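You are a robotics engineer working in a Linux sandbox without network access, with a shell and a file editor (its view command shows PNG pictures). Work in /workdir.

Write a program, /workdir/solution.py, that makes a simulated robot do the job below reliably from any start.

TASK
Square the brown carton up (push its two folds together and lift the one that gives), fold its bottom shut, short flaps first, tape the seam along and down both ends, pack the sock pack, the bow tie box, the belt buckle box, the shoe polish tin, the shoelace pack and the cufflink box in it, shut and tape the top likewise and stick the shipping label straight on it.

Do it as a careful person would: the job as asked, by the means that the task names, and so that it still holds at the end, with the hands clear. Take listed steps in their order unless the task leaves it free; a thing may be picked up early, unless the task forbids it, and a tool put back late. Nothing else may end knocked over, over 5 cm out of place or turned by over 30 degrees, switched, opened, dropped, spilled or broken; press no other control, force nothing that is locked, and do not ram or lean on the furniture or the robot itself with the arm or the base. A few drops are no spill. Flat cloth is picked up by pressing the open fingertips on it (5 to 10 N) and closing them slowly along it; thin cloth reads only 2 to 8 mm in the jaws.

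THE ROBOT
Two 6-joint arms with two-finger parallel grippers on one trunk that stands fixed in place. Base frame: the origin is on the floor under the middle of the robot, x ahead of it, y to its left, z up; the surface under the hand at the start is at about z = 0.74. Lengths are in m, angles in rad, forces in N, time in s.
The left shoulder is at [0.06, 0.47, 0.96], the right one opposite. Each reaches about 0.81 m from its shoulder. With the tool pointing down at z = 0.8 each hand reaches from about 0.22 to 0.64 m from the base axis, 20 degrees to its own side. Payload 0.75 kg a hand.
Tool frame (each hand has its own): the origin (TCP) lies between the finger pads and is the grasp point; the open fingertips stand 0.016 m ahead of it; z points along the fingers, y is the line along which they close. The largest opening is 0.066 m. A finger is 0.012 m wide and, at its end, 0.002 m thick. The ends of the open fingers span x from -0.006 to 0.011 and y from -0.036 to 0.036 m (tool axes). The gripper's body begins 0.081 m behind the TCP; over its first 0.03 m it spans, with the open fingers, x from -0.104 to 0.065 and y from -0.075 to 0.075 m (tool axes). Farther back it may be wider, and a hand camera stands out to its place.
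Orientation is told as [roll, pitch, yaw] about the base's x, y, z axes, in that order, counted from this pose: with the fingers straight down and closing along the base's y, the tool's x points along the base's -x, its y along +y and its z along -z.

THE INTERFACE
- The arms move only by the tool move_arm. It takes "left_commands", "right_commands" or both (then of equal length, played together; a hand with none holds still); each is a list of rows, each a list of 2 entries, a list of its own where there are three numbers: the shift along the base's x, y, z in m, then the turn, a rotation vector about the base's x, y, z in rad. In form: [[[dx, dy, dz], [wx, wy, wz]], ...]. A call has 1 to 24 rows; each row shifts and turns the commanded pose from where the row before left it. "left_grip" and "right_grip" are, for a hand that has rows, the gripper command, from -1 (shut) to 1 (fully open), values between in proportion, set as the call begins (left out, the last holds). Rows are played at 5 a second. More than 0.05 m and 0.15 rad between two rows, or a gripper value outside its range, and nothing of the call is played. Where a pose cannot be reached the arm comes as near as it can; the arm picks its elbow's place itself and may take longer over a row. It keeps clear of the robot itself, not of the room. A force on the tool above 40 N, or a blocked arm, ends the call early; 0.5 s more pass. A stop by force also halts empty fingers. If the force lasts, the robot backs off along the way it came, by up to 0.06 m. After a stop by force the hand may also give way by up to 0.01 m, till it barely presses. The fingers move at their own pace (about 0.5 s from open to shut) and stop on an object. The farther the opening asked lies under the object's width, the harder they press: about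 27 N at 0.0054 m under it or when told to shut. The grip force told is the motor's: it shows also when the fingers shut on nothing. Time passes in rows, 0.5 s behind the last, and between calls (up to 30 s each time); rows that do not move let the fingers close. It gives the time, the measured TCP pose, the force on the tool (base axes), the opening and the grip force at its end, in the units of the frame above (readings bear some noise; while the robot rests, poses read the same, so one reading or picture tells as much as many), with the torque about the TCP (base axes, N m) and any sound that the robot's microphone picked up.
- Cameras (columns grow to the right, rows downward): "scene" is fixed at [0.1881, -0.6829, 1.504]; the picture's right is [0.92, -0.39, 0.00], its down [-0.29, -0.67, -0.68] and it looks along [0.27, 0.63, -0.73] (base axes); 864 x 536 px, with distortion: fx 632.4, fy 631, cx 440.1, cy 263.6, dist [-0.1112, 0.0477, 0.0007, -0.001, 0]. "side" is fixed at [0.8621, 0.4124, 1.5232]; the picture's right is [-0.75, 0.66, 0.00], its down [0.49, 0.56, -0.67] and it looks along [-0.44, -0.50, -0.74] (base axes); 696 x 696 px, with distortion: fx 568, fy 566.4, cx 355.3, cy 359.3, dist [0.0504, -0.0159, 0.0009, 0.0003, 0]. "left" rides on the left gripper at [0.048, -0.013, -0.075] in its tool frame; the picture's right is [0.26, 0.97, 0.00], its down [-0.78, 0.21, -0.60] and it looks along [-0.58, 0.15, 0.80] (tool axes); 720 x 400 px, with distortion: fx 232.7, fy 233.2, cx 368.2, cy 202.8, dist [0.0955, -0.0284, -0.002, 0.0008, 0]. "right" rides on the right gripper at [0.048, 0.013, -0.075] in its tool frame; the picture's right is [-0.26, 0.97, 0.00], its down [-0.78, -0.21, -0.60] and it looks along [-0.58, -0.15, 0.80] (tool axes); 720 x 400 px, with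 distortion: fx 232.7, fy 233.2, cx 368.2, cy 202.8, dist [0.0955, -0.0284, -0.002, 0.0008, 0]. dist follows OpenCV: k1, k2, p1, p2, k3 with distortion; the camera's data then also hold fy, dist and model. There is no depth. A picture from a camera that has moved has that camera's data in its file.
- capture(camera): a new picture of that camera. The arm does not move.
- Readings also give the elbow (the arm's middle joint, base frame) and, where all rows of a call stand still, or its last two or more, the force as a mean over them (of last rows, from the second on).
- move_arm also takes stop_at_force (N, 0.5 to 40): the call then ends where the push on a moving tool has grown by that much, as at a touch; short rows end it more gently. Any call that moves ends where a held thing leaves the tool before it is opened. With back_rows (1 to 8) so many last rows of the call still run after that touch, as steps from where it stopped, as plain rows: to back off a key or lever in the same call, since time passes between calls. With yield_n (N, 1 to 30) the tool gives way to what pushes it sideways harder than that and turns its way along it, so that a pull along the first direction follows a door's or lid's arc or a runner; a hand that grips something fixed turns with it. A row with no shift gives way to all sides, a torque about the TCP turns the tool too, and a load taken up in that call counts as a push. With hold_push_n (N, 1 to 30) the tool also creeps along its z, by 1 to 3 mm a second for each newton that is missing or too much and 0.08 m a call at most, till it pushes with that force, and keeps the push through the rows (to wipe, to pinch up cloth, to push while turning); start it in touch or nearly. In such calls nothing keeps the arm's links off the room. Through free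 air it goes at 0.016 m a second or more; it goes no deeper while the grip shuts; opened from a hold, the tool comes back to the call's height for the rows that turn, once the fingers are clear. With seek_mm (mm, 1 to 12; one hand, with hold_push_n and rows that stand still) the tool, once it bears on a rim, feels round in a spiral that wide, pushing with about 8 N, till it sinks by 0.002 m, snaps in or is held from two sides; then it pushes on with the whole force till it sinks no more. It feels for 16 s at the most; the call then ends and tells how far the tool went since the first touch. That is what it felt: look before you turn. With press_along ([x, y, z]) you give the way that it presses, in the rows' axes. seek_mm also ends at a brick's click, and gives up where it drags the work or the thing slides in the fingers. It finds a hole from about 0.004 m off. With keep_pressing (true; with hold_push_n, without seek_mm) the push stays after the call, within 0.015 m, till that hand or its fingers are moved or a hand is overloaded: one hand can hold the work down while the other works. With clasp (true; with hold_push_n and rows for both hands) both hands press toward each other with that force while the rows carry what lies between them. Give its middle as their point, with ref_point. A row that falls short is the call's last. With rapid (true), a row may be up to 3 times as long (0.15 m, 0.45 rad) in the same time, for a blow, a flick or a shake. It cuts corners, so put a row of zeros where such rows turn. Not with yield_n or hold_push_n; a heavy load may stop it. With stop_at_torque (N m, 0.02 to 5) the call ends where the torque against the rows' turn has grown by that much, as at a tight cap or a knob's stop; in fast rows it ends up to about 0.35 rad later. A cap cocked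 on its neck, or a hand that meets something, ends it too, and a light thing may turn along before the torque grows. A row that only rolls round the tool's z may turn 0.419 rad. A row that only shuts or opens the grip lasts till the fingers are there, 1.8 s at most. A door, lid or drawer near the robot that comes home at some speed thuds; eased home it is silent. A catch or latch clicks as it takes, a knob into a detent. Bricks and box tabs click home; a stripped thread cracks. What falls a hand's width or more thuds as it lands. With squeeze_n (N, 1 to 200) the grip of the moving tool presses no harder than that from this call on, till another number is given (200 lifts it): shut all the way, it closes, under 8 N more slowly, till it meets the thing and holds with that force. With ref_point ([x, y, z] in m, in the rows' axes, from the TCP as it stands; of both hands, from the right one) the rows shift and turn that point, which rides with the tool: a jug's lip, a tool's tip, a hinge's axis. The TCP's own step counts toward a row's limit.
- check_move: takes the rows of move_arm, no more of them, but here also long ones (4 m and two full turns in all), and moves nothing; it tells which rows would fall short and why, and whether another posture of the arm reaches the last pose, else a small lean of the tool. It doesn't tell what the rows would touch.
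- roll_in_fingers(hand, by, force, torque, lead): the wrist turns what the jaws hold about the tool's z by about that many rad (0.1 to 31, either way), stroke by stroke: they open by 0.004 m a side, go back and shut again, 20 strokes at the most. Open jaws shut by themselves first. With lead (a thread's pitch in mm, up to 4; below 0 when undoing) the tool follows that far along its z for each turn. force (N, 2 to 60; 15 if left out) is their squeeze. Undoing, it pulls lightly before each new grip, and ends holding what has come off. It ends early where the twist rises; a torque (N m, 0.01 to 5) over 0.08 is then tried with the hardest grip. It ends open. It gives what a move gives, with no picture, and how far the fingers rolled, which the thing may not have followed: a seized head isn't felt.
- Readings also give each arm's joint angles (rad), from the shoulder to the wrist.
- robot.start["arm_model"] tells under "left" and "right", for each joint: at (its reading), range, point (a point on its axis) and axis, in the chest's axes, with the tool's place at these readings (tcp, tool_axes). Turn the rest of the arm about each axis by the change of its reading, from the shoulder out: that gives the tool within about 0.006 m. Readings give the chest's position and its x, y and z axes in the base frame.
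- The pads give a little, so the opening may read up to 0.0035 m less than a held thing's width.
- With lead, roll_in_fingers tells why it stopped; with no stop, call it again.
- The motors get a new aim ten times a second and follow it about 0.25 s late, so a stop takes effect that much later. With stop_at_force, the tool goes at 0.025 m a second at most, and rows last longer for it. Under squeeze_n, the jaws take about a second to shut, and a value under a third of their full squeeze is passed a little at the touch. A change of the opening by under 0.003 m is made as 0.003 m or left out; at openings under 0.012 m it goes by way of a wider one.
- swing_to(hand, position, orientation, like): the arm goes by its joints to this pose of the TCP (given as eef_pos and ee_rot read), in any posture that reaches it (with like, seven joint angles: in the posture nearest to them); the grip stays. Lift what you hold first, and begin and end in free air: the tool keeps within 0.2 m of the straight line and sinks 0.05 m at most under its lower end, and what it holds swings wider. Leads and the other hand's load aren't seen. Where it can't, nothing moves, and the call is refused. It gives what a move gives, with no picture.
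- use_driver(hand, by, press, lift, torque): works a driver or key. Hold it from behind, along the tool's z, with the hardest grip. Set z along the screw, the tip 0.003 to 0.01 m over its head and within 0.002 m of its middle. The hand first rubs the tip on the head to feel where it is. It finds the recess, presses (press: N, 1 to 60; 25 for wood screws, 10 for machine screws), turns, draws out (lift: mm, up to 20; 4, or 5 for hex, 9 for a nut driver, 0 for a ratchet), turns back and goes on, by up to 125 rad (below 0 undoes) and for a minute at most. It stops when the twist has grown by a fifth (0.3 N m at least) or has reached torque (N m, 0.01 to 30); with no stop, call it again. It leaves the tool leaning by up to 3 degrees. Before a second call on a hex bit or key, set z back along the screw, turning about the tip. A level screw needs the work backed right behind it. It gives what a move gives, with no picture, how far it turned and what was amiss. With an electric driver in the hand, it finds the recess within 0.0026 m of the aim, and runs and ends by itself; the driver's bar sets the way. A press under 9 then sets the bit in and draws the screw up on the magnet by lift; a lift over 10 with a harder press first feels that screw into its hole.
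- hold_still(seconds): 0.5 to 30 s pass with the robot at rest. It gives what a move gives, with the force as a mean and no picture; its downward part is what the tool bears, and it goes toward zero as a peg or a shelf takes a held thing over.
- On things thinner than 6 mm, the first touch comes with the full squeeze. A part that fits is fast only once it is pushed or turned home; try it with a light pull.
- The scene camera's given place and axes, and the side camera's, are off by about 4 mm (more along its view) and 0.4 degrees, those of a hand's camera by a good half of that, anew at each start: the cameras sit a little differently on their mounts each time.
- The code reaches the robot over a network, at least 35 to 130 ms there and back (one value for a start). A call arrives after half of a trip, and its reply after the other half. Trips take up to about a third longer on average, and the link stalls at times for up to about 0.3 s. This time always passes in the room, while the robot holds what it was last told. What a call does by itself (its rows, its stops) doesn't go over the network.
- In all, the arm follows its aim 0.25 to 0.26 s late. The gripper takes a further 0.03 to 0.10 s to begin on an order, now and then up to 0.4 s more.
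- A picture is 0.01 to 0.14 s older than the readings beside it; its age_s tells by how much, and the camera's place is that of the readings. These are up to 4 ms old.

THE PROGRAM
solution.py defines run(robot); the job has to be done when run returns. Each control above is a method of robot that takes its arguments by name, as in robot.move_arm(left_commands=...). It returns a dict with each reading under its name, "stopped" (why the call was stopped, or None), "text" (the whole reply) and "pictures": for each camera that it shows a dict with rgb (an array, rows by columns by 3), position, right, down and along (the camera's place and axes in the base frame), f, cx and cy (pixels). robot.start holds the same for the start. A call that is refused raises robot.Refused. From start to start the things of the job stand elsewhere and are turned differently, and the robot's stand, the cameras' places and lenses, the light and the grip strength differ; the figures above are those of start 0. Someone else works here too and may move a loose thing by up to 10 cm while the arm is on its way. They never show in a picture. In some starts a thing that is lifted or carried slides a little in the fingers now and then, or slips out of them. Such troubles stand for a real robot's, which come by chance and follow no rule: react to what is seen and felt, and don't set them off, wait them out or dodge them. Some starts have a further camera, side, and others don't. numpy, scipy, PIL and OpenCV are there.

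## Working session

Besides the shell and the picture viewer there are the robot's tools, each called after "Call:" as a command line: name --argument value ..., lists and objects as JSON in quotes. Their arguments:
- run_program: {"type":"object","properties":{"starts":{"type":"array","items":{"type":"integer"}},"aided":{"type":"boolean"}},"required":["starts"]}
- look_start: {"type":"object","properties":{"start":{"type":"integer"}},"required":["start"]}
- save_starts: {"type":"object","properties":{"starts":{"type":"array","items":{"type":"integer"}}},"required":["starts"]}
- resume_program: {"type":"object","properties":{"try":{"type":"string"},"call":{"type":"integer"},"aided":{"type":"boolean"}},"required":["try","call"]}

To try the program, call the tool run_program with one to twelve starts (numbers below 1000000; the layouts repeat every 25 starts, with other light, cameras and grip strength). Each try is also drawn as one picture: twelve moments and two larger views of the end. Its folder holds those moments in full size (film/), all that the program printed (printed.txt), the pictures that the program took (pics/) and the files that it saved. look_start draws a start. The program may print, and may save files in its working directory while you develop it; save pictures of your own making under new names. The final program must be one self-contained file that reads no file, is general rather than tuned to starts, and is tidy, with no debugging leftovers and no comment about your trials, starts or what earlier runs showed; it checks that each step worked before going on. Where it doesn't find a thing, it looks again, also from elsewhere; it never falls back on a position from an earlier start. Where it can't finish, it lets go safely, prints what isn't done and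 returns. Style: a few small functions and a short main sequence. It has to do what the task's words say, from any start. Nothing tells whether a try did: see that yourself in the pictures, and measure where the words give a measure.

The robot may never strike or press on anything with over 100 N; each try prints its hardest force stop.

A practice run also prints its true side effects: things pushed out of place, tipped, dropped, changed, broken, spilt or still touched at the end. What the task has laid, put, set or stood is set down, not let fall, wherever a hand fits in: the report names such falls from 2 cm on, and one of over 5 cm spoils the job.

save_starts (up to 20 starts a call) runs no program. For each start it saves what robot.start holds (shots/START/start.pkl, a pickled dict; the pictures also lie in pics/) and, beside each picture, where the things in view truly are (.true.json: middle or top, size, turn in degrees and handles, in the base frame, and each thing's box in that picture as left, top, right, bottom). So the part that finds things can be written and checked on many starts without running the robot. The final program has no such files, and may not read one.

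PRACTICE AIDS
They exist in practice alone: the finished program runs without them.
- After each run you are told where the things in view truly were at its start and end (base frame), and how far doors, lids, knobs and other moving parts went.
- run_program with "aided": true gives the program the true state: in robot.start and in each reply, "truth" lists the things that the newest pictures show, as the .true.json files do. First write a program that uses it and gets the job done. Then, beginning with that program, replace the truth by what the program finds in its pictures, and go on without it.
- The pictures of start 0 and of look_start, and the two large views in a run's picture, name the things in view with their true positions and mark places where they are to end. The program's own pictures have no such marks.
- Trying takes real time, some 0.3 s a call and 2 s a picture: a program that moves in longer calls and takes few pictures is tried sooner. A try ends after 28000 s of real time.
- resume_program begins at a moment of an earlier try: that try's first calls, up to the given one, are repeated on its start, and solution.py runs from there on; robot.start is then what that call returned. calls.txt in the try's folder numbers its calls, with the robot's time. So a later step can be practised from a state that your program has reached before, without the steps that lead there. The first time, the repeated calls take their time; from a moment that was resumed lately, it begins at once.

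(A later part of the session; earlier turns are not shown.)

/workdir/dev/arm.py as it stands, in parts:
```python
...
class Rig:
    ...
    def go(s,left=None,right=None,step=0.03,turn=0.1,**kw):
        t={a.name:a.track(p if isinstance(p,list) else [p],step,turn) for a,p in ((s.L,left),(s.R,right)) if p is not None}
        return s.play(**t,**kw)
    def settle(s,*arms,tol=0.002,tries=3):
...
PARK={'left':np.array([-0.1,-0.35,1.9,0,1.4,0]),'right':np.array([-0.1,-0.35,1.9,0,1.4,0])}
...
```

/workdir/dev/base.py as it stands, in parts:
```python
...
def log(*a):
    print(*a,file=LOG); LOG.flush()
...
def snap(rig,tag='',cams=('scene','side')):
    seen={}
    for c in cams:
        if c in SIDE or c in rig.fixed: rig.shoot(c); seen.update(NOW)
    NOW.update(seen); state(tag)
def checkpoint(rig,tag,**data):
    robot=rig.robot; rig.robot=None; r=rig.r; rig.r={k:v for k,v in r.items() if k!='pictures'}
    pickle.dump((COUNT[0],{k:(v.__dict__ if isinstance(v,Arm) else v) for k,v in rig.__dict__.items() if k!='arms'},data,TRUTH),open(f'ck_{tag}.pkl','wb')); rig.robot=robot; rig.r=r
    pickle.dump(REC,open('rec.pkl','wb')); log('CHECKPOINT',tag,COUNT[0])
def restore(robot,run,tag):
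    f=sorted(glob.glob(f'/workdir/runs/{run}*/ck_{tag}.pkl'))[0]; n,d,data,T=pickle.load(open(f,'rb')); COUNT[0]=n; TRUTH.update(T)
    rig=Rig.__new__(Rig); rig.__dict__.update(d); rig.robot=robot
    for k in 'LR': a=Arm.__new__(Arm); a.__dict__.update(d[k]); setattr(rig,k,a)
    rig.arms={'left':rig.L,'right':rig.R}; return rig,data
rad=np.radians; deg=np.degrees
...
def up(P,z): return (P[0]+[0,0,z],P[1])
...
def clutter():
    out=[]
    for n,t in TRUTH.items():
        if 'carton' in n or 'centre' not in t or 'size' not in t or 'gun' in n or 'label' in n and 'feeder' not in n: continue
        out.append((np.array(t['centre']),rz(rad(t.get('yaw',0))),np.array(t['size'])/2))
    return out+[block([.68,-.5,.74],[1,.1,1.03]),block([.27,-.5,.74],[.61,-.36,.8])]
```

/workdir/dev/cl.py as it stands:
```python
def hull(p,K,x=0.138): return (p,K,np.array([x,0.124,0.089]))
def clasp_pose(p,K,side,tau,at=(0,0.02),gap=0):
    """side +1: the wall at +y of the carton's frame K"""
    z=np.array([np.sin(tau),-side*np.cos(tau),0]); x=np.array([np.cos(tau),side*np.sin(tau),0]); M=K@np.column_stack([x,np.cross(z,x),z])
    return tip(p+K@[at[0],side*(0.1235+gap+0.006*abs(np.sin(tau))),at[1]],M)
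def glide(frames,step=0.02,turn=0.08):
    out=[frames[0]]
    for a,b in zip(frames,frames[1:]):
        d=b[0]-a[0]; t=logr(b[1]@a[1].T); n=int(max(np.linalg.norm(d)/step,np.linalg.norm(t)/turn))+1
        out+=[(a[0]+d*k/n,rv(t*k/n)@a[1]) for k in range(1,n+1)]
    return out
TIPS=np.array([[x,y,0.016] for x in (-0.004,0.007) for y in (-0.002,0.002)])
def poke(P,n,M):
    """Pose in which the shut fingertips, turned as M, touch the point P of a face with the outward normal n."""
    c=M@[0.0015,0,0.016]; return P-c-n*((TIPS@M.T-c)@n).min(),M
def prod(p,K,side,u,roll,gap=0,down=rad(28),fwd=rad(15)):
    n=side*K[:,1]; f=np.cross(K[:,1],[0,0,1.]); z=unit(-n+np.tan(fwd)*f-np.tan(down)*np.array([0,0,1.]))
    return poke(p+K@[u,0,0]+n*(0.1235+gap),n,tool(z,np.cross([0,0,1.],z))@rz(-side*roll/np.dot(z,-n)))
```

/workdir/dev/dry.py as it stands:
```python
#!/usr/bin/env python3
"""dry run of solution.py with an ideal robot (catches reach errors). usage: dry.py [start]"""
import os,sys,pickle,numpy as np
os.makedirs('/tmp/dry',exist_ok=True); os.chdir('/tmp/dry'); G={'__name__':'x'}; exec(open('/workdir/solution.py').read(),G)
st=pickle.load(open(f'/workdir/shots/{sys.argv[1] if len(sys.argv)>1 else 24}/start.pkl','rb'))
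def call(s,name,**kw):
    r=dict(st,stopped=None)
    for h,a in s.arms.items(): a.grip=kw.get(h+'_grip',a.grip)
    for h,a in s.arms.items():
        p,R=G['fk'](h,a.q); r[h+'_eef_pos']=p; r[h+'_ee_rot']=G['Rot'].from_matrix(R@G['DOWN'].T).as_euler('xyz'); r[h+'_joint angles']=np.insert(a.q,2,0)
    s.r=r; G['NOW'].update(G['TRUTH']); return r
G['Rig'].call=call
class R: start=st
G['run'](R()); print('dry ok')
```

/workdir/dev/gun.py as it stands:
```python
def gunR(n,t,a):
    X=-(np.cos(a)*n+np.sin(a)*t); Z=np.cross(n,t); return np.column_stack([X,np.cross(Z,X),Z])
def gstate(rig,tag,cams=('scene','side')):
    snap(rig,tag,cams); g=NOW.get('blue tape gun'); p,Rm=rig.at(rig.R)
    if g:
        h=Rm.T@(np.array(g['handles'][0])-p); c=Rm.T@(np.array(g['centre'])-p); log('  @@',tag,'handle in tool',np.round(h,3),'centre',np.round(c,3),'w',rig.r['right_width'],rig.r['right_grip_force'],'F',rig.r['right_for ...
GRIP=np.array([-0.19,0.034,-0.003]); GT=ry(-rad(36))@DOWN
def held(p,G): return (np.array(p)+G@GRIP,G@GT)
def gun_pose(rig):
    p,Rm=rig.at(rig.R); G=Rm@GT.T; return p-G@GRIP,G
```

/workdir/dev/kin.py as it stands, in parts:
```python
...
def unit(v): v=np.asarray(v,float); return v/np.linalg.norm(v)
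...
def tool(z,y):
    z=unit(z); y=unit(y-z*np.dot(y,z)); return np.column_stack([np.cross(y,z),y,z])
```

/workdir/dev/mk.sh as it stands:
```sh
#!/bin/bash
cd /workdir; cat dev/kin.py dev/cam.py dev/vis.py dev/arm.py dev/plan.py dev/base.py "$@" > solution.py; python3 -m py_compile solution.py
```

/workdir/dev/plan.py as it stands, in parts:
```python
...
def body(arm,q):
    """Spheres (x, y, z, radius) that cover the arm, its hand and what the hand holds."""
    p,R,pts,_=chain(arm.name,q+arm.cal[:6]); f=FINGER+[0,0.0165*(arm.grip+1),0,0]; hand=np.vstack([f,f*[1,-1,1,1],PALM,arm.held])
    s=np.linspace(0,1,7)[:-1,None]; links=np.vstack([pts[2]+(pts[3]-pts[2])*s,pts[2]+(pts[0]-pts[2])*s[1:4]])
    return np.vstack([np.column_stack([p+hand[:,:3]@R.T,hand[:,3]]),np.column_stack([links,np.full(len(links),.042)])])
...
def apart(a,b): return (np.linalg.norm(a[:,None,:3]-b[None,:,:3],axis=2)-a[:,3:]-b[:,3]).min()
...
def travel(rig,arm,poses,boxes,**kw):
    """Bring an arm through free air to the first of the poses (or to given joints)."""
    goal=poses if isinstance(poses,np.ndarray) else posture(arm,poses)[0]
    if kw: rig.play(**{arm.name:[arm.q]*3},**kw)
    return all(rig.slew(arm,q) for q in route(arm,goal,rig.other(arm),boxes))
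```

View /workdir/v/m.png

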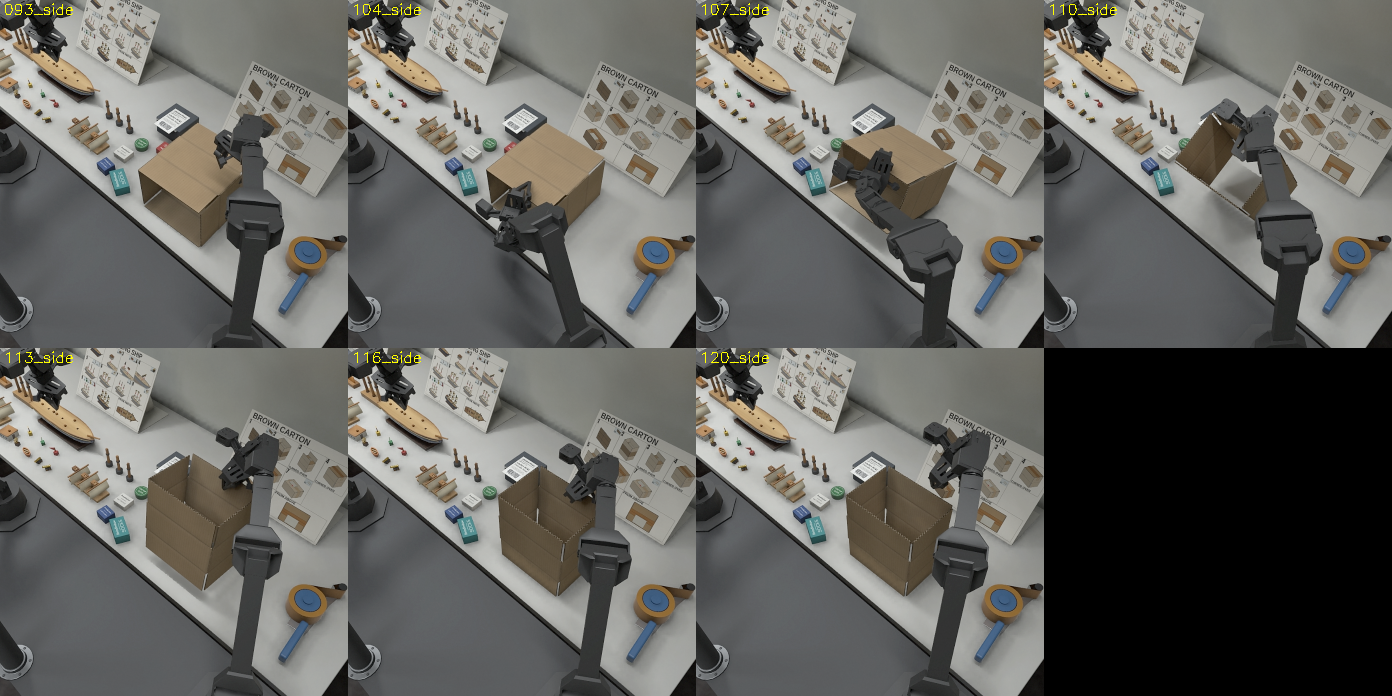

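```bash
cd /workdir; cat > dev/e14.py <<'E'
Z=np.array([0,0,1.])
def foldway(H,m,top,sx,r1=0.05,tilt=rad(25),lean=np.zeros(3)):
    out=[]
    for f in rad(np.array([0,0,10,20,30,45,60,75,90,105,115,125,135])):
        if f>rad(top)+1e-6: break
        u=np.cos(f)*Z+np.sin(f)*m; n=np.sin(f)*Z-np.cos(f)*m; t=tilt*np.interp(f,rad([45,90]),[1,0]); z=unit(-Z*np.cos(t)-m*np.sin(t)+lean); M=tool(z,np.cross(z,sx*m))
        if f<rad(40): out.append(poke(H+0.082*u-0.012*m-0.012*Z+(0.03*Z if not out else 0),-m,M))
        else: out.append(poke(H+np.interp(f,rad([45,90]),[0.066,r1])*u+0.0035*n,n,M))
    return out
def run(robot):
    rig,d=restore(robot,'033','stand'); L,R=rig.L,rig.R; c=np.array([0.396,-0.081,0.878]); X,Y=np.eye(3)[:2]; obs=clutter()+[(c,np.eye(3),np.array([.089,.124,.138]))]
    for a,s in ((R,-1),(L,1)):
        w=foldway(c+[0,s*0.12,0.049],-s*Y,125,1,lean=0.15*X)
        travel(rig,a,w,obs,**{a.name+'_grip':-1}); rig.settle(a); g=lambda p,**k:rig.go(**{a.name:p},**k)
        g(w[1:4],step=0.01); snap(rig,'20',['side']); g(w[4:7],step=0.01); snap(rig,'60',['side']); g(w[7:],step=0.01); snap(rig,'125',['side'])
        rig.call('hold_still',seconds=20); g(up(w[-1],0.15)); snap(rig,'off'); rig.call('hold_still',seconds=10); snap(rig,'later',['side'])
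        travel(rig,a,PARK[a.name],obs)
    checkpoint(rig,'short')
E
dev/mk.sh dev/cl.py dev/gun.py dev/e14.py; python3 dev/dry.py
```

```text
Traceback (most recent call last):
  File "/workdir/dev/dry.py", line 14, in <module>
    G['run'](R()); print('dry ok')
    ~~~~~~~~^^^^^
  File "<string>", line 444, in run
  File "<string>", line 341, in travel
  File "<string>", line 337, in posture
  File "<string>", line 331, in posture
  File "<string>", line 158, in solve
x.Unreachable: left [0.3935 0.0507 1.042 ]
```

```bash
cd /workdir; sed -i 's/for a,s in ((R,-1),(L,1)):/for a,s in ((R,-1),(R,1)):/; s/-s\*Y,125,1,lean=0.15\*X/-s*Y,125,-s,lean=0.15*X/' dev/e14.py; dev/mk.sh dev/cl.py dev/gun.py dev/e14.py; python3 dev/dry.py 2>&1 | tail -1
```

```text
x.Unreachable: right [ 0.3936 -0.0074  0.9948] [ 1.0104  0.9135  0.3264 -0.1828  1.8166  2.5373]
```

```bash
cd /workdir; sed -i 's/\[1,0\]); z=unit/[1,float(m[1]<0)]); z=unit/' dev/e14.py; dev/mk.sh dev/cl.py dev/gun.py dev/e14.py; python3 dev/dry.py 2>&1 | tail -1
```

```text
dry ok
```

Call:
resume_program --try "033_start24" --call 97 --aided true

```text
start 24: the program ran to its end; ended at 274 s after 39 calls; force stops 1, the hardest at 40 N; side effects: none; picture: runs/034_start24/film.png
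truly, at the start (base frame, m): brown carton middle [0.43, -0.035, 0.742], turned -90.0 degrees; sock pack middle [0.289, 0.184, 0.759], turned 62.0 degrees; brown carton inside top [0.383, -0.035, 0.828], turned -90.0 degrees; bow tie box middle [0.507, 0.162, 0.753], turned 92.0 degrees; belt buckle box middle [0.39, 0.277, 0.752], turned -87.0 degrees; shoe polish tin middle [0.467, 0.264, 0.751], turned 97.0 degrees; shoelace pack middle [0.601, 0.116, 0.75], turned -1.0 degrees; cufflink box middle [0.305, 0.275, 0.755], turned -95.0 degrees; shipping label middle [0.59, 0.225, 0.815], turned -90.0 degrees; small sail middle [0.355, 0.381, 0.779], turned -90.0 degrees; small sail middle [0.355, 0.436, 0.779], turned -90.0 degrees; topmast middle [0.49, 0.355, 0.783], turned -70.0 degrees; brown carton front bottom flap middle [0.334, -0.035, 0.742], turned to 0.0 degrees (shut 90.0, open 0.0); brown carton back bottom flap middle [0.334, -0.205, 0.752], turned to 0.0 degrees (shut 90.0, open 0.0); brown carton left bottom flap middle [0.338, 0.0, 0.749], turned to 0.0 degrees (shut 90.0, open 0.0); brown carton back wall middle [0.43, -0.205, 0.752], turned to 178.0 degrees (shut 90.0, open 0.0)
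truly, at the end (base frame, m): brown carton middle [0.319, -0.002, 0.879], turned -90.0 degrees; sock pack middle [0.289, 0.184, 0.759], turned 62.0 degrees; brown carton inside top [0.406, -0.002, 0.926], turned -90.0 degrees; bow tie box middle [0.507, 0.163, 0.753], turned 92.0 degrees; belt buckle box middle [0.39, 0.277, 0.752], turned -87.0 degrees; shoe polish tin middle [0.467, 0.264, 0.751], turned 97.0 degrees; shoelace pack middle [0.603, 0.117, 0.75], turned -2.0 degrees; cufflink box middle [0.305, 0.275, 0.755], turned -95.0 degrees; shipping label middle [0.59, 0.225, 0.815], turned -90.0 degrees; small sail middle [0.355, 0.491, 0.779], turned -90.0 degrees; small sail middle [0.355, 0.436, 0.779], turned -90.0 degrees; small sail middle [0.355, 0.381, 0.779], turned -90.0 degrees; sail stand middle [0.355, 0.435, 0.77], turned -90.0 degrees; topmast middle [0.49, 0.475, 0.783], turned -90.0 degrees; blue tape gun middle [0.439, -0.443, 0.769], turned 5.0 degrees; model cannon middle [0.306, 0.632, 0.751], turned -115.0 degrees
truly, parts that move: brown carton front bottom flap turns from 90 (shut) to 0 (open) degrees: 0 at the start, 0 to 3.8 on the way, 1.4 at the end; brown carton back bottom flap turns from 90 (shut) to 0 (open) degrees: 0 at the start, -2.8 to 0.9 on the way, -0.8 at the end; brown carton left bottom flap turns from 90 (shut) to 0 (open) degrees: 0 at the start, 0 to 0 on the way, -0 at the end; brown carton back wall turns from 90 (shut) to 0 (open) degrees: 178 at the start, 86.4 to 178 on the way, 98.3 at the end; brown carton right wall turns from 90 (shut) to 0 (open) degrees: 93.6 at the start, 81.5 to 93.6 on the way, 81.7 at the end; brown carton back top flap turns from 90 (shut) to 0 (open) degrees: 0 at the start,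 0 to 1.5 on the way, 1.5 at the end; brown carton right bottom flap turns from 90 (shut) to 0 (open) degrees: 0 at the start, 0 to 16.4 on the way, 13.1 at the end; brown carton right top flap turns from 90 (shut) to 0 (open) degrees: 0 at the start, 0 to 0 on the way, 0 at the end
```

```bash
cd /workdir; W=170 dev/lg '.' | head -40; python3 dev/mont.py 0 side 0.9 5 80,150,420,520
```

```text
98 r at [ 0.485 -0.141 1.073] err [-2 2 1] rot [12 4 4] F [7.3,3.8,-0.4] w 0.0 q [ 0.55 0.5 0.87 0.33 1.53 -1. ]
99 r at [ 0.425 -0.208 1.076] err [ 11 24 -19] rot [ 17 282 636] F [7.9,6.6,2.6] w 0.0 q [ 0.76 0.33 1.09 -0.32 1.73 1.37]
100 r at [ 0.411 -0.232 1.094] err [-3 1 -1] rot [-4 7 6] F [4.9,5.8,1.1] w 0.0 q [ 0.83 0.27 1.17 -0.51 1.78 2.06]
101 r at [ 0.391 -0.21 1.039] err [-3 3 -3] rot [-5 13 4] F [0.7,0.6,2.8] w 0.0 q [ 0.87 0.36 1.22 -0.45 1.8 2.42]
102 r at [ 0.394 -0.212 1.042] err [0 1 0] rot [ 1 -4 0] F [6.4,9.8,3.2] w 0.0 q [ 0.87 0.35 1.22 -0.46 1.79 2.42]
103 r at [ 0.397 -0.189 1.015] err [ 4 -4 8] rot [ 4 -9 -14] F [-5.8,-10.1,1.9] w 0.0 q [ 0.89 0.43 1.19 -0.45 1.76 2.48]
 ## 104 20 ([0.311,-0.069,0.879],-89.0,90) inside [0.398,-0.068,0.926] | wall 85.1 . | bot 0.1 -0 0 14.5 | top . . . 0 | gun None
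105 r at [ 0.395 -0.151 0.983] err [ 2 -1 4] rot [ 5 -12 -7] F [7.5,10.8,3.9] w 0.0 q [ 0.91 0.46 1.21 -0.36 1.6 2.52]
 ## 106 60 ([0.315,-0.015,0.879],-91.0,90) inside [0.402,-0.016,0.926] | wall 84.5 . | bot 0.1 -0 -0.8 16.4 | top . . . 0 | gun None
107 r at [ 0.397 -0.156 0.926] err [3 2 7] rot [ 14 -17 -10] F [3.2,4.1,10.9] w 0.0 q [ 0.83 0.33 1.58 -0.18 1.11 2.45]
 ## 108 125 ([0.317,-0.008,0.879],-90.0,90) inside [0.404,-0.009,0.926] | wall 84.3 . | bot 0.1 . -0.8 15.2 | top . . 1.5 0 | gun None
110 r at [ 0.393 -0.157 1.07 ] err [-1 0 0] rot [11 -3 -1] F [-7.6,-6.7,-5.4] w 0.0 q [ 0.83 0.27 1.19 -0.16 1.57 2.39]
 ## 112 off ([0.316,-0.008,0.879],-90.0,90) inside [0.403,-0.009,0.926] | wall 84.3 . | bot 0.1 -0 -0.8 13 | top . . . . | gun None
 ## 114 later ([0.316,-0.008,0.879],-90.0,90) inside [0.403,-0.009,0.926] | wall 84.3 . | bot 0.1 -0 -0.8 13 | top . . . . | gun None
115 r at [ 0.356 -0.498 1.075] err [0 2 4] rot [ 1 -17 -3] F [5.3,-0.2,4.4] w 0.0 q [-0.09 -0.36 1.9 0. 1.39 0.01]
116 r at [ 0.356 -0.498 1.075] err [0 2 4] rot [ 2 -17 -1] F [6.5,1.5,3.7] w 0.0 q [-0.09 -0.36 1.9 0. 1.39 0.01]
117 r at [ 0.437 -0.002 1.071] err [ 12 -20 11] rot [-23 -41 47] F [-10.1,-13.1,-6.6] w 0.0 q [ 0.9 0.63 0.66 -0.01 1.37 2.32]
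118 r at [0.423 0.02 1.065] err [-1 1 5] rot [ 13 -11 -4] F [-9.3,-13.9,-5.5] w 0.0 q [ 0.94 0.66 0.64 -0.01 1.36 2.43]
119 r at [0.393 0.049 1.047] err [-1 1 6] rot [ 9 -6 3] F [-10.1,-14.6,-7.3] w 0.0 q [0.98 0.73 0.57 0.06 1.39 2.52]
120 r at [0.393 0.049 1.036] err [ 0 1 -5] rot [-1 9 -6] F [2.4,3.9,3.9] w 0.0 q [0.98 0.73 0.6 0.06 1.37 2.52]
121 r at [0.395 0.045 1.04 ] err [ 2 -3 -1] rot [-5 -3 0] F [6.6,9.3,-0.5] w 0.0 q [0.98 0.72 0.6 0.06 1.38 2.51]
122 r at [0.396 0.047 1.047] err [ 2 -1 6] rot [ 7 -7 -2] F [-9.4,-16.7,-6.4] w 0.0 q [0.98 0.73 0.57 0.06 1.39 2.51]
123 r at [0.395 0.021 1.006] err [2 1 0] rot [6 3 2] F [9.1,14.7,2.3] w 0.0 q [0.95 0.57 0.98 0.09 1.14 2.44]
 ## 124 20 ([0.316,-0.008,0.879],-90.0,90) inside [0.403,-0.009,0.926] | wall 84.3 84.3 | bot 0.1 -0 -0.8 13 | top . . . . | gun None
125 r at [ 0.394 -0.017 0.979] err [0 0 1] rot [ 4 1 -2] F [8.2,12.0,0.5] w 0.0 q [0.9 0.45 1.28 0.12 0.98 2.37]
 ## 126 60 ([0.316,-0.008,0.879],-90.0,90) inside [0.403,-0.009,0.926] | wall 84.3 84.3 | bot 0.1 -0 -0.8 13 | top . . . . | gun None
127 r at [ 0.407 -0.011 0.976] err [13 1 60] rot [ 95 -38 -37] F [-2.4,-2.6,-1.3] w 0.0 q [0.89 0.44 1.33 0.16 0.84 2.35]
 !! ['stopped in row 8 (right hand): the force on the tool passed its limit at 40 N (the readings are from after the stop); the commanded pose is now the measured one']
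 ## 128 125 ([0.321,-0.002,0.879],-90.0,90) inside [0.408,-0.002,0.926] | wall 81.9 81.9 | bot 3.8 -0 -0.8 13.1 | top . . . . | gun None
130 r at [ 0.398 -0.014 1.082] err [ 4 -1 16] rot [ 31 -27 -4] F [-7.3,-11.5,-5.6] w 0.0 q [0.91 0.45 0.94 0.09 1.27 2.43]
 ## 132 off ([0.319,-0.002,0.879],-90.0,90) inside [0.406,-0.002,0.926] | wall 81.7 81.7 | bot 1.4 -0 -0.8 13.1 | top . . . . | gun None
 ## 134 later ([0.319,-0.002,0.879],-90.0,90) inside [0.406,-0.002,0.926] | wall 81.7 81.7 | bot 1.4 -0 -0.8 13.1 | top . . . . | gun None
135 r at [ 0.37 -0.488 1.09 ] err [14 12 19] rot [ 39 6 -39] F [6.5,-0.1,2.9] w 0.0 q [-0.07 -0.3 1.8 0.03 1.46 0.07]
136 r at [ 0.358 -0.5 1.087] err [ 2 0 15] rot [20 13 11] F [6.7,0.0,3.0] w 0.0 q [-0.12 -0.33 1.83 0.02 1.47 -0.02]
CHECKPOINT short 136
/workdir/runs/034_start24 11
```

View /workdir/v/m.png

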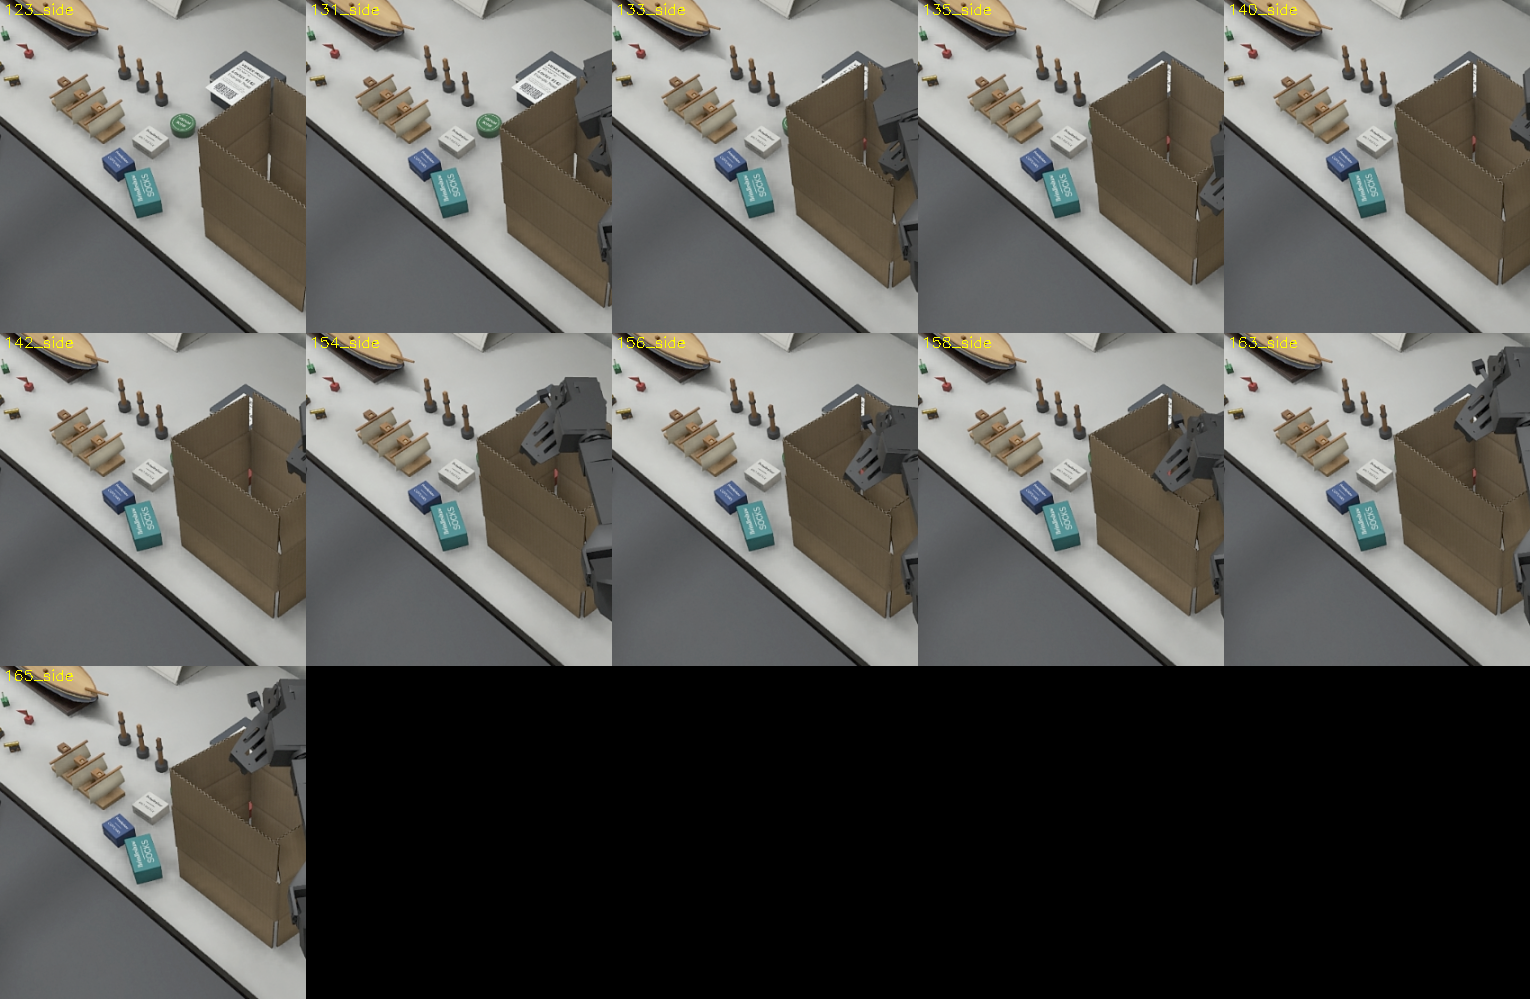

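```bash
cd /workdir; cat > dev/e14.py <<'E'
Z=np.array([0,0,1.])
def flap(H,m,f,r,M,gap=0):
    f=rad(f); u=np.cos(f)*Z+np.sin(f)*m; n=np.sin(f)*Z-np.cos(f)*m
    return poke(H+r*u+(0.0035+gap)*n,n,M)
def run(robot):
    rig,d=restore(robot,'033','stand'); L,R=rig.L,rig.R; c=np.array([0.396,-0.081,0.878]); X,Y=np.eye(3)[:2]; obs=clutter()+[(c,np.eye(3),np.array([.089,.124,.138]))]
    def P(s,f,gap=0): return flap(c+[0.04,s*0.12,0.049],-s*Y,f,np.interp(f,[0,90],[0.068,0.055]),tool(-Z+0.4*X-s*Y*np.interp(f,[0,60,110],[0.6,0.45,0.36]),Y),gap)
    both=lambda fs,**k:rig.go(left=[P(1,f) for f in fs],right=[P(-1,f) for f in fs],step=0.01,**k)
    for a,s in ((L,1),(R,-1)): travel(rig,a,[P(s,0,0.025)]+[P(s,f) for f in range(0,121,10)],obs,**{a.name+'_grip':-1})
    rig.settle(L,R)
    for fs in ([0,10,20],[30,45,60],[75,90],[100,110]): both(fs); snap(rig,fs[-1],['side'])
    for t in (1,3):
        for _ in range(t): rig.call('hold_still',seconds=30)
        both([100,90,75,60]); snap(rig,'off'); both([75,90,100,110])
    rig.go(left=up(P(1,110),0.14),right=up(P(-1,110),0.14)); snap(rig,'off'); rig.call('hold_still',seconds=30); snap(rig,'later',['side'])
    checkpoint(rig,'short')
E
dev/mk.sh dev/cl.py dev/gun.py dev/e14.py; python3 dev/dry.py 2>&1 | tail -3
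```

```text
dry ok
```

Call:
resume_program --try "033_start24" --call 97 --aided true

```text
start 24: the program ran to its end; ended at 344 s after 33 calls; force stops 0; side effects: none; picture: runs/035_start24/film.png
truly, at the start (base frame, m): brown carton middle [0.43, -0.035, 0.742], turned -90.0 degrees; sock pack middle [0.289, 0.184, 0.759], turned 62.0 degrees; brown carton inside top [0.383, -0.035, 0.828], turned -90.0 degrees; bow tie box middle [0.507, 0.162, 0.753], turned 92.0 degrees; belt buckle box middle [0.39, 0.277, 0.752], turned -87.0 degrees; shoe polish tin middle [0.467, 0.264, 0.751], turned 97.0 degrees; shoelace pack middle [0.601, 0.116, 0.75], turned -1.0 degrees; cufflink box middle [0.305, 0.275, 0.755], turned -95.0 degrees; shipping label middle [0.59, 0.225, 0.815], turned -90.0 degrees; small sail middle [0.355, 0.381, 0.779], turned -90.0 degrees; small sail middle [0.355, 0.436, 0.779], turned -90.0 degrees; topmast middle [0.49, 0.355, 0.783], turned -70.0 degrees; brown carton front bottom flap middle [0.334, -0.035, 0.742], turned to 0.0 degrees (shut 90.0, open 0.0); brown carton back bottom flap middle [0.334, -0.205, 0.752], turned to 0.0 degrees (shut 90.0, open 0.0); brown carton left bottom flap middle [0.338, 0.0, 0.749], turned to 0.0 degrees (shut 90.0, open 0.0); brown carton back wall middle [0.43, -0.205, 0.752], turned to 178.0 degrees (shut 90.0, open 0.0)
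truly, at the end (base frame, m): brown carton middle [0.308, -0.077, 0.879], turned -90.0 degrees; sock pack middle [0.289, 0.184, 0.759], turned 62.0 degrees; brown carton inside top [0.394, -0.077, 0.926], turned -90.0 degrees; bow tie box middle [0.507, 0.163, 0.753], turned 92.0 degrees; belt buckle box middle [0.39, 0.277, 0.752], turned -87.0 degrees; shoe polish tin middle [0.467, 0.264, 0.751], turned 97.0 degrees; shoelace pack middle [0.603, 0.117, 0.75], turned -2.0 degrees; cufflink box middle [0.305, 0.275, 0.755], turned -95.0 degrees; shipping label middle [0.59, 0.225, 0.815], turned -90.0 degrees; brown carton back bottom flap middle [0.481, -0.083, 0.975], turned to 0.0 degrees (shut 90.0, open 0.0); brown carton left bottom flap middle [0.394, 0.003, 0.946], turned to 65.9 degrees (shut 90.0, open 0.0); brown carton right bottom flap middle [0.395, -0.162, 0.946], turned to 66.4 degrees (shut 90.0, open 0.0); brown carton front bottom flap middle [0.308, -0.077, 0.975], turned to 0.1 degrees (shut 90.0, open 0.0); brown carton left wall middle [0.395, 0.042, 0.879], turned to 87.9 degrees (shut 90.0, open 0.0); brown carton back wall middle [0.481, -0.083, 0.879], turned to 92.1 degrees (shut 90.0, open 0.0); brown carton right wall middle [0.394, -0.202, 0.879], turned to 87.9 degrees (shut 90.0, open 0.0)
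truly, parts that move: brown carton front bottom flap turns from 90 (shut) to 0 (open) degrees: 0 at the start, 0 to 0.1 on the way, 0.1 at the end; brown carton back bottom flap turns from 90 (shut) to 0 (open) degrees: 0 at the start, 0 to 0 on the way, 0 at the end; brown carton left bottom flap turns from 90 (shut) to 0 (open) degrees: 0 at the start, 0 to 109.9 on the way, 65.9 at the end; brown carton back wall turns from 90 (shut) to 0 (open) degrees: 178 at the start, 91.3 to 178 on the way, 92.1 at the end; brown carton right bottom flap turns from 90 (shut) to 0 (open) degrees: 0 at the start, 0 to 110.5 on the way, 66.4 at the end; brown carton right wall turns from 90 (shut) to 0 (open) degrees: 88.7 at the start, 87.9 to 88.7 on the way, 87.9 at the end; brown carton left wall turns from 90 (shut) to 0 (open) degrees: 88.7 at the start, 87.9 to 88.7 on the way, 87.9 at the end
```

```bash
cd /workdir; W=170 dev/lg '##|!!|CHECK' | head -40; python3 dev/mont.py 0 side 0.8 5 150,120,530,520
```

```text
 ## 107 20 ([0.315,-0.077,0.88],-90.0,90) inside [0.402,-0.077,0.927] | wall 88.2 88.2 | bot 0.1 13.3 0 12.4 | top . . . . | gun None
 ## 109 60 ([0.315,-0.077,0.879],-90.0,90) inside [0.402,-0.077,0.926] | wall 88.2 88.2 | bot 0.1 53.3 0 53.9 | top . . . . | gun None
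 ## 111 90 ([0.31,-0.077,0.879],-90.0,90) inside [0.397,-0.077,0.926] | wall 88.2 88.2 | bot 0.1 79.2 0 84.2 | top . . . . | gun None
 ## 113 110 ([0.31,-0.077,0.879],-90.0,90) inside [0.397,-0.077,0.926] | wall 88.3 88.3 | bot 0.1 101.9 0 103.9 | top . . . . | gun None
 ## 117 off ([0.309,-0.076,0.879],-90.0,90) inside [0.396,-0.076,0.926] | wall 88.2 88.2 | bot 0.1 64.4 0 65 | top . . . . | gun None
 ## 124 off ([0.31,-0.076,0.879],-90.0,90) inside [0.397,-0.076,0.926] | wall 88.1 88.1 | bot 0.1 65.9 0 66.4 | top . . . . | gun None
 ## 128 off ([0.308,-0.077,0.879],-90.0,90) inside [0.394,-0.077,0.926] | wall 87.9 87.9 | bot 0.1 65.9 0 66.4 | top . . . . | gun None
 ## 130 later ([0.308,-0.077,0.879],-90.0,90) inside [0.394,-0.077,0.926] | wall 87.9 87.9 | bot 0.1 65.9 0 66.4 | top . . . . | gun None
CHECKPOINT short 130
/workdir/runs/035_start24 9
```

View /workdir/v/m.png

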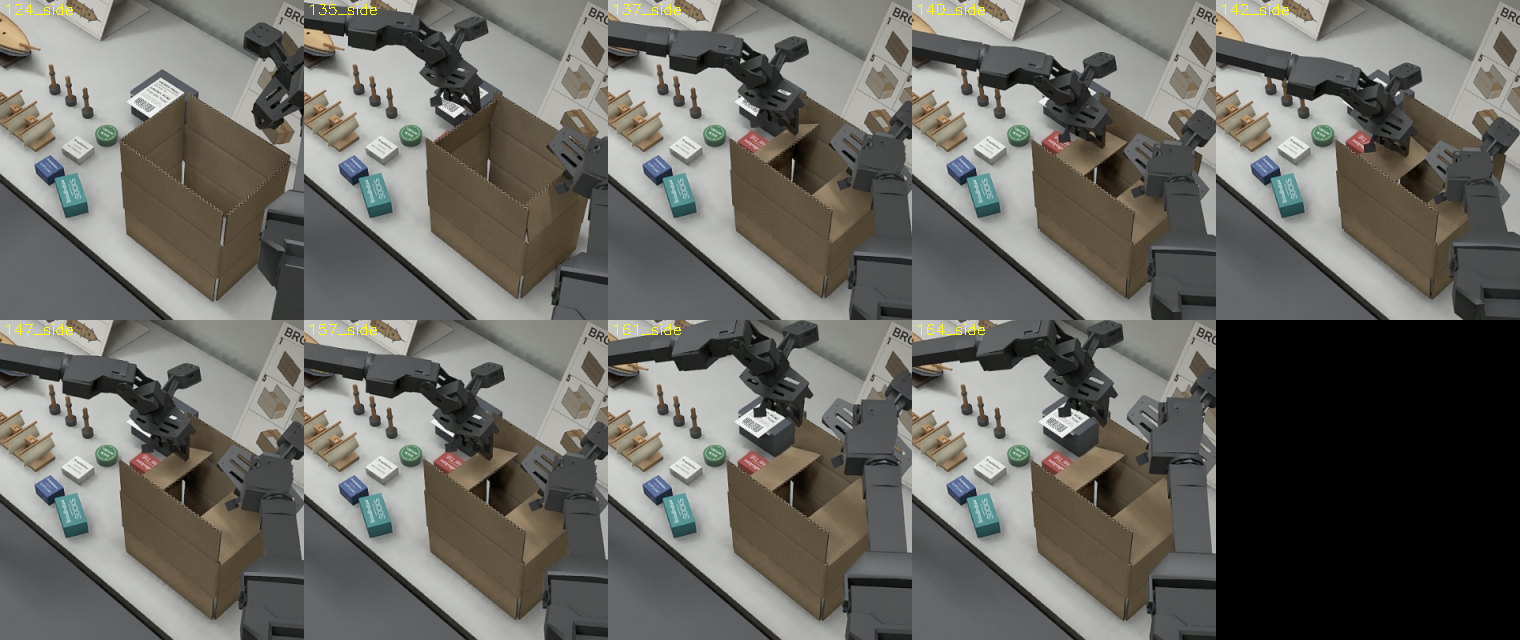

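```bash
cd /workdir; cat > dev/fl.py <<'E'
Z=np.array([0,0,1.]); X,Y=np.eye(3)[:2]
def flap(H,m,f,r,M,gap=0):
    f=rad(f); u=np.cos(f)*Z+np.sin(f)*m; n=np.sin(f)*Z-np.cos(f)*m
    return poke(H+r*u+(0.0035+gap)*n,n,M)
E
cat > dev/e15.py <<'E'
def run(robot):
    rig,d=restore(robot,'035','short'); L,R=rig.L,rig.R; c=np.array([0.3945,-0.08,0.878]); obs=clutter()+[(c,np.eye(3),np.array([.089,.124,.138]))]
    def P(s,f,gap=0): return flap(c+[-s*0.085,s*0.008,0.053],s*X,f,np.interp(f,[0,90],[0.068,0.045]),tool(-Z+0.15*s*X-s*Y*0.7,Y),gap)
    both=lambda fs,**k:rig.go(left=[P(1,f) for f in fs],right=[P(-1,f) for f in fs],step=0.01,**k)
    for a,s in ((L,1),(R,-1)): travel(rig,a,[P(s,0,0.025)]+[P(s,f) for f in range(0,91,10)],obs,**{a.name+'_grip':-1})
    rig.settle(L,R)
    for fs in ([0,10,20],[30,45],[60,75],[90,94]): both(fs); snap(rig,fs[-1]); log('## apart',apart(body(L,L.q),body(R,R.q)))
    rig.call('hold_still',seconds=10); checkpoint(rig,'long')
    both([90,75,60,45]); snap(rig,'off')
E
dev/mk.sh dev/cl.py dev/gun.py dev/fl.py dev/e15.py; python3 dev/dry.py 2>&1 | tail -3; grep apart /tmp/dry/log.txt
```

```text
dry ok
## apart 0.061267594744723215
## apart 0.04051421718047613
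## apart 0.036103936684173936
## apart 0.03630419970759711
```

Call:
resume_program --try "035_start24" --call 130 --aided true

```text
start 24: the program ran to its end; ended at 377 s after 25 calls; force stops 1, the hardest at 40 N; side effects: prize carton back bottom is still touched; prize carton front bottom is still touched; picture: runs/036_start24/film.png
truly, at the start (base frame, m): brown carton middle [0.43, -0.035, 0.742], turned -90.0 degrees; sock pack middle [0.289, 0.184, 0.759], turned 62.0 degrees; brown carton inside top [0.383, -0.035, 0.828], turned -90.0 degrees; bow tie box middle [0.507, 0.162, 0.753], turned 92.0 degrees; belt buckle box middle [0.39, 0.277, 0.752], turned -87.0 degrees; shoe polish tin middle [0.467, 0.264, 0.751], turned 97.0 degrees; shoelace pack middle [0.601, 0.116, 0.75], turned -1.0 degrees; cufflink box middle [0.305, 0.275, 0.755], turned -95.0 degrees; shipping label middle [0.59, 0.225, 0.815], turned -90.0 degrees; small sail middle [0.355, 0.381, 0.779], turned -90.0 degrees; small sail middle [0.355, 0.436, 0.779], turned -90.0 degrees; topmast middle [0.49, 0.355, 0.783], turned -70.0 degrees; brown carton front bottom flap middle [0.334, -0.035, 0.742], turned to 0.0 degrees (shut 90.0, open 0.0); brown carton back bottom flap middle [0.334, -0.205, 0.752], turned to 0.0 degrees (shut 90.0, open 0.0); brown carton left bottom flap middle [0.338, 0.0, 0.749], turned to 0.0 degrees (shut 90.0, open 0.0); brown carton back wall middle [0.43, -0.205, 0.752], turned to 178.0 degrees (shut 90.0, open 0.0)
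truly, at the end (base frame, m): brown carton middle [0.298, -0.083, 0.888], turned -104.0 degrees; sock pack middle [0.289, 0.184, 0.759], turned 62.0 degrees; brown carton inside top [0.384, -0.105, 0.93], turned -104.0 degrees; bow tie box middle [0.507, 0.163, 0.753], turned 92.0 degrees; belt buckle box middle [0.39, 0.277, 0.752], turned -87.0 degrees; shoe polish tin middle [0.467, 0.264, 0.751], turned 97.0 degrees; shoelace pack middle [0.603, 0.117, 0.75], turned -2.0 degrees; cufflink box middle [0.305, 0.275, 0.755], turned -95.0 degrees; shipping label middle [0.59, 0.225, 0.815], turned -90.0 degrees; brown carton front bottom flap middle [0.307, -0.085, 0.984], turned to 5.8 degrees (shut 90.0, open 0.0); brown carton back bottom flap middle [0.467, -0.126, 0.975], turned to 5.8 degrees (shut 90.0, open 0.0); brown carton back wall middle [0.466, -0.125, 0.879], turned to 90.1 degrees (shut 90.0, open 0.0); brown carton right bottom flap middle [0.365, -0.185, 0.95], turned to 66.4 degrees (shut 90.0, open 0.0); brown carton left bottom flap middle [0.405, -0.025, 0.95], turned to 66.1 degrees (shut 90.0, open 0.0); brown carton right wall middle [0.352, -0.222, 0.883], turned to 89.9 degrees (shut 90.0, open 0.0); brown carton left wall middle [0.412, 0.014, 0.883], turned to 89.9 degrees (shut 90.0, open 0.0)
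truly, parts that move: brown carton front bottom flap turns from 90 (shut) to 0 (open) degrees: 0 at the start, 0 to 6 on the way, 5.8 at the end; brown carton back bottom flap turns from 90 (shut) to 0 (open) degrees: 0 at the start, 0 to 6 on the way, 5.8 at the end; brown carton left bottom flap turns from 90 (shut) to 0 (open) degrees: 0 at the start, 0 to 109.9 on the way, 66.1 at the end; brown carton back wall turns from 90 (shut) to 0 (open) degrees: 178 at the start, 89.8 to 178 on the way, 90.1 at the end; brown carton right bottom flap turns from 90 (shut) to 0 (open) degrees: 0 at the start, 0 to 110.5 on the way, 66.4 at the end; brown carton right wall turns from 90 (shut) to 0 (open) degrees: 88.7 at the start, 87.9 to 90.2 on the way, 89.9 at the end; brown carton left wall turns from 90 (shut) to 0 (open) degrees: 88.7 at the start, 87.9 to 90.2 on the way, 89.9 at the end; brown carton front top flap turns from 90 (shut) to 0 (open) degrees: 2 at the start, 2 to 2 on the way, 2 at the end
```

```bash
cd /workdir; W=170 dev/lg '## [0-9]|!!|CHECK' | head -40; python3 dev/mont.py 0 side 0.8 5 150,120,530,520
```

```text
 ## 142 20 ([0.302,-0.083,0.879],-97.0,90) inside [0.388,-0.094,0.926] | wall 89.9 89.9 | bot 5.8 65.9 5.7 66.3 | top . . . . | gun None
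 ## 145 45 ([0.299,-0.095,0.879],-100.0,90) inside [0.385,-0.111,0.926] | wall 89.9 89.9 | bot 5.9 66 5.8 66.4 | top . . . . | gun None
 ## 148 75 ([0.302,-0.096,0.879],-101.0,90) inside [0.387,-0.114,0.926] | wall 89.9 89.9 | bot 6 66.1 6 66.5 | top . . . . | gun None
 !! ['stopped in row 3 (right hand): the force on the tool passed its limit at 40 N (the readings are from after the stop); the commanded pose is now the measured one']
 ## 151 94 ([0.305,-0.097,0.879],-102.0,90) inside [0.39,-0.114,0.926] | wall 90 90 | bot 4.6 66.1 5.5 66.3 | top . . . . | gun None
CHECKPOINT long 152
 ## 155 off ([0.298,-0.083,0.888],-104.0,93) inside [0.384,-0.105,0.93] | wall 89.9 89.9 | bot 5.8 66.1 5.8 66.4 | top . . . . | gun None
/workdir/runs/036_start24 6
```

View /workdir/v/m.png

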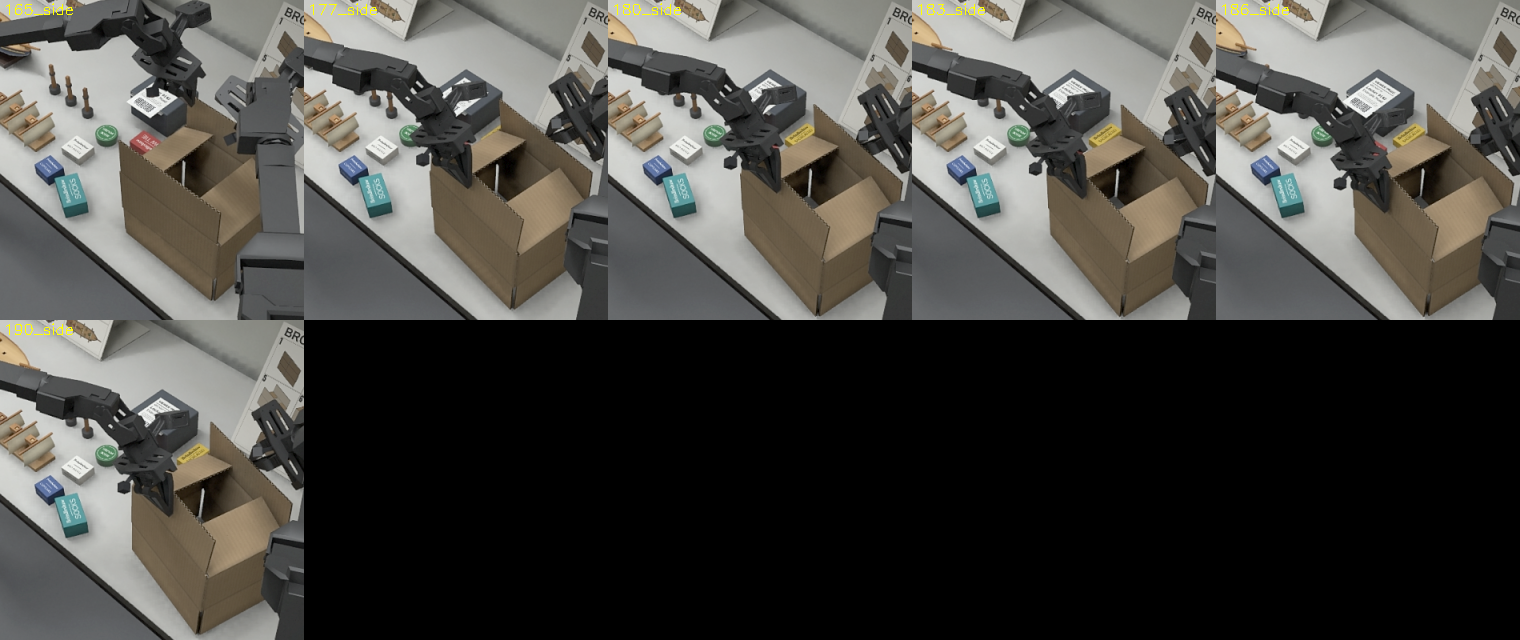

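```bash
cd /workdir; cat > dev/e14.py <<'E'
def run(robot):
    rig,d=restore(robot,'033','stand'); L,R=rig.L,rig.R; c=np.array([0.396,-0.080,0.878]); obs=clutter()+[(c,np.eye(3),np.array([.089,.124,.138]))]
    def P(s,f,gap=0): return flap(c+[0.042,s*0.12,0.049],-s*Y,f,np.interp(f,[0,90,130],[0.068,0.055,0.042]),tool(-Z+0.48*X-s*Y*np.interp(f,[0,60,110,140],[0.6,0.45,0.25,0.03]),Y),gap)
    both=lambda fs,**k:rig.go(left=[P(1,f) for f in fs],right=[P(-1,f) for f in fs],step=0.01,**k)
    for a,s in ((L,1),(R,-1)): travel(rig,a,[P(s,0,0.025)]+[P(s,f) for f in range(0,151,10)],obs,**{a.name+'_grip':-1})
    rig.settle(L,R); both(range(0,91,15)); 
    for top in (120,135,150):
        both(range(90,top+1,15)); snap(rig,top); rig.call('hold_still',seconds=5); both(range(top,59,-15)); snap(rig,'off')
    rig.go(left=up(P(1,60),0.1),right=up(P(-1,60),0.1)); snap(rig,'off')
    checkpoint(rig,'short')
E
dev/mk.sh dev/cl.py dev/gun.py dev/fl.py dev/e14.py; python3 dev/dry.py 2>&1 | tail -3
```

```text
dry ok
```

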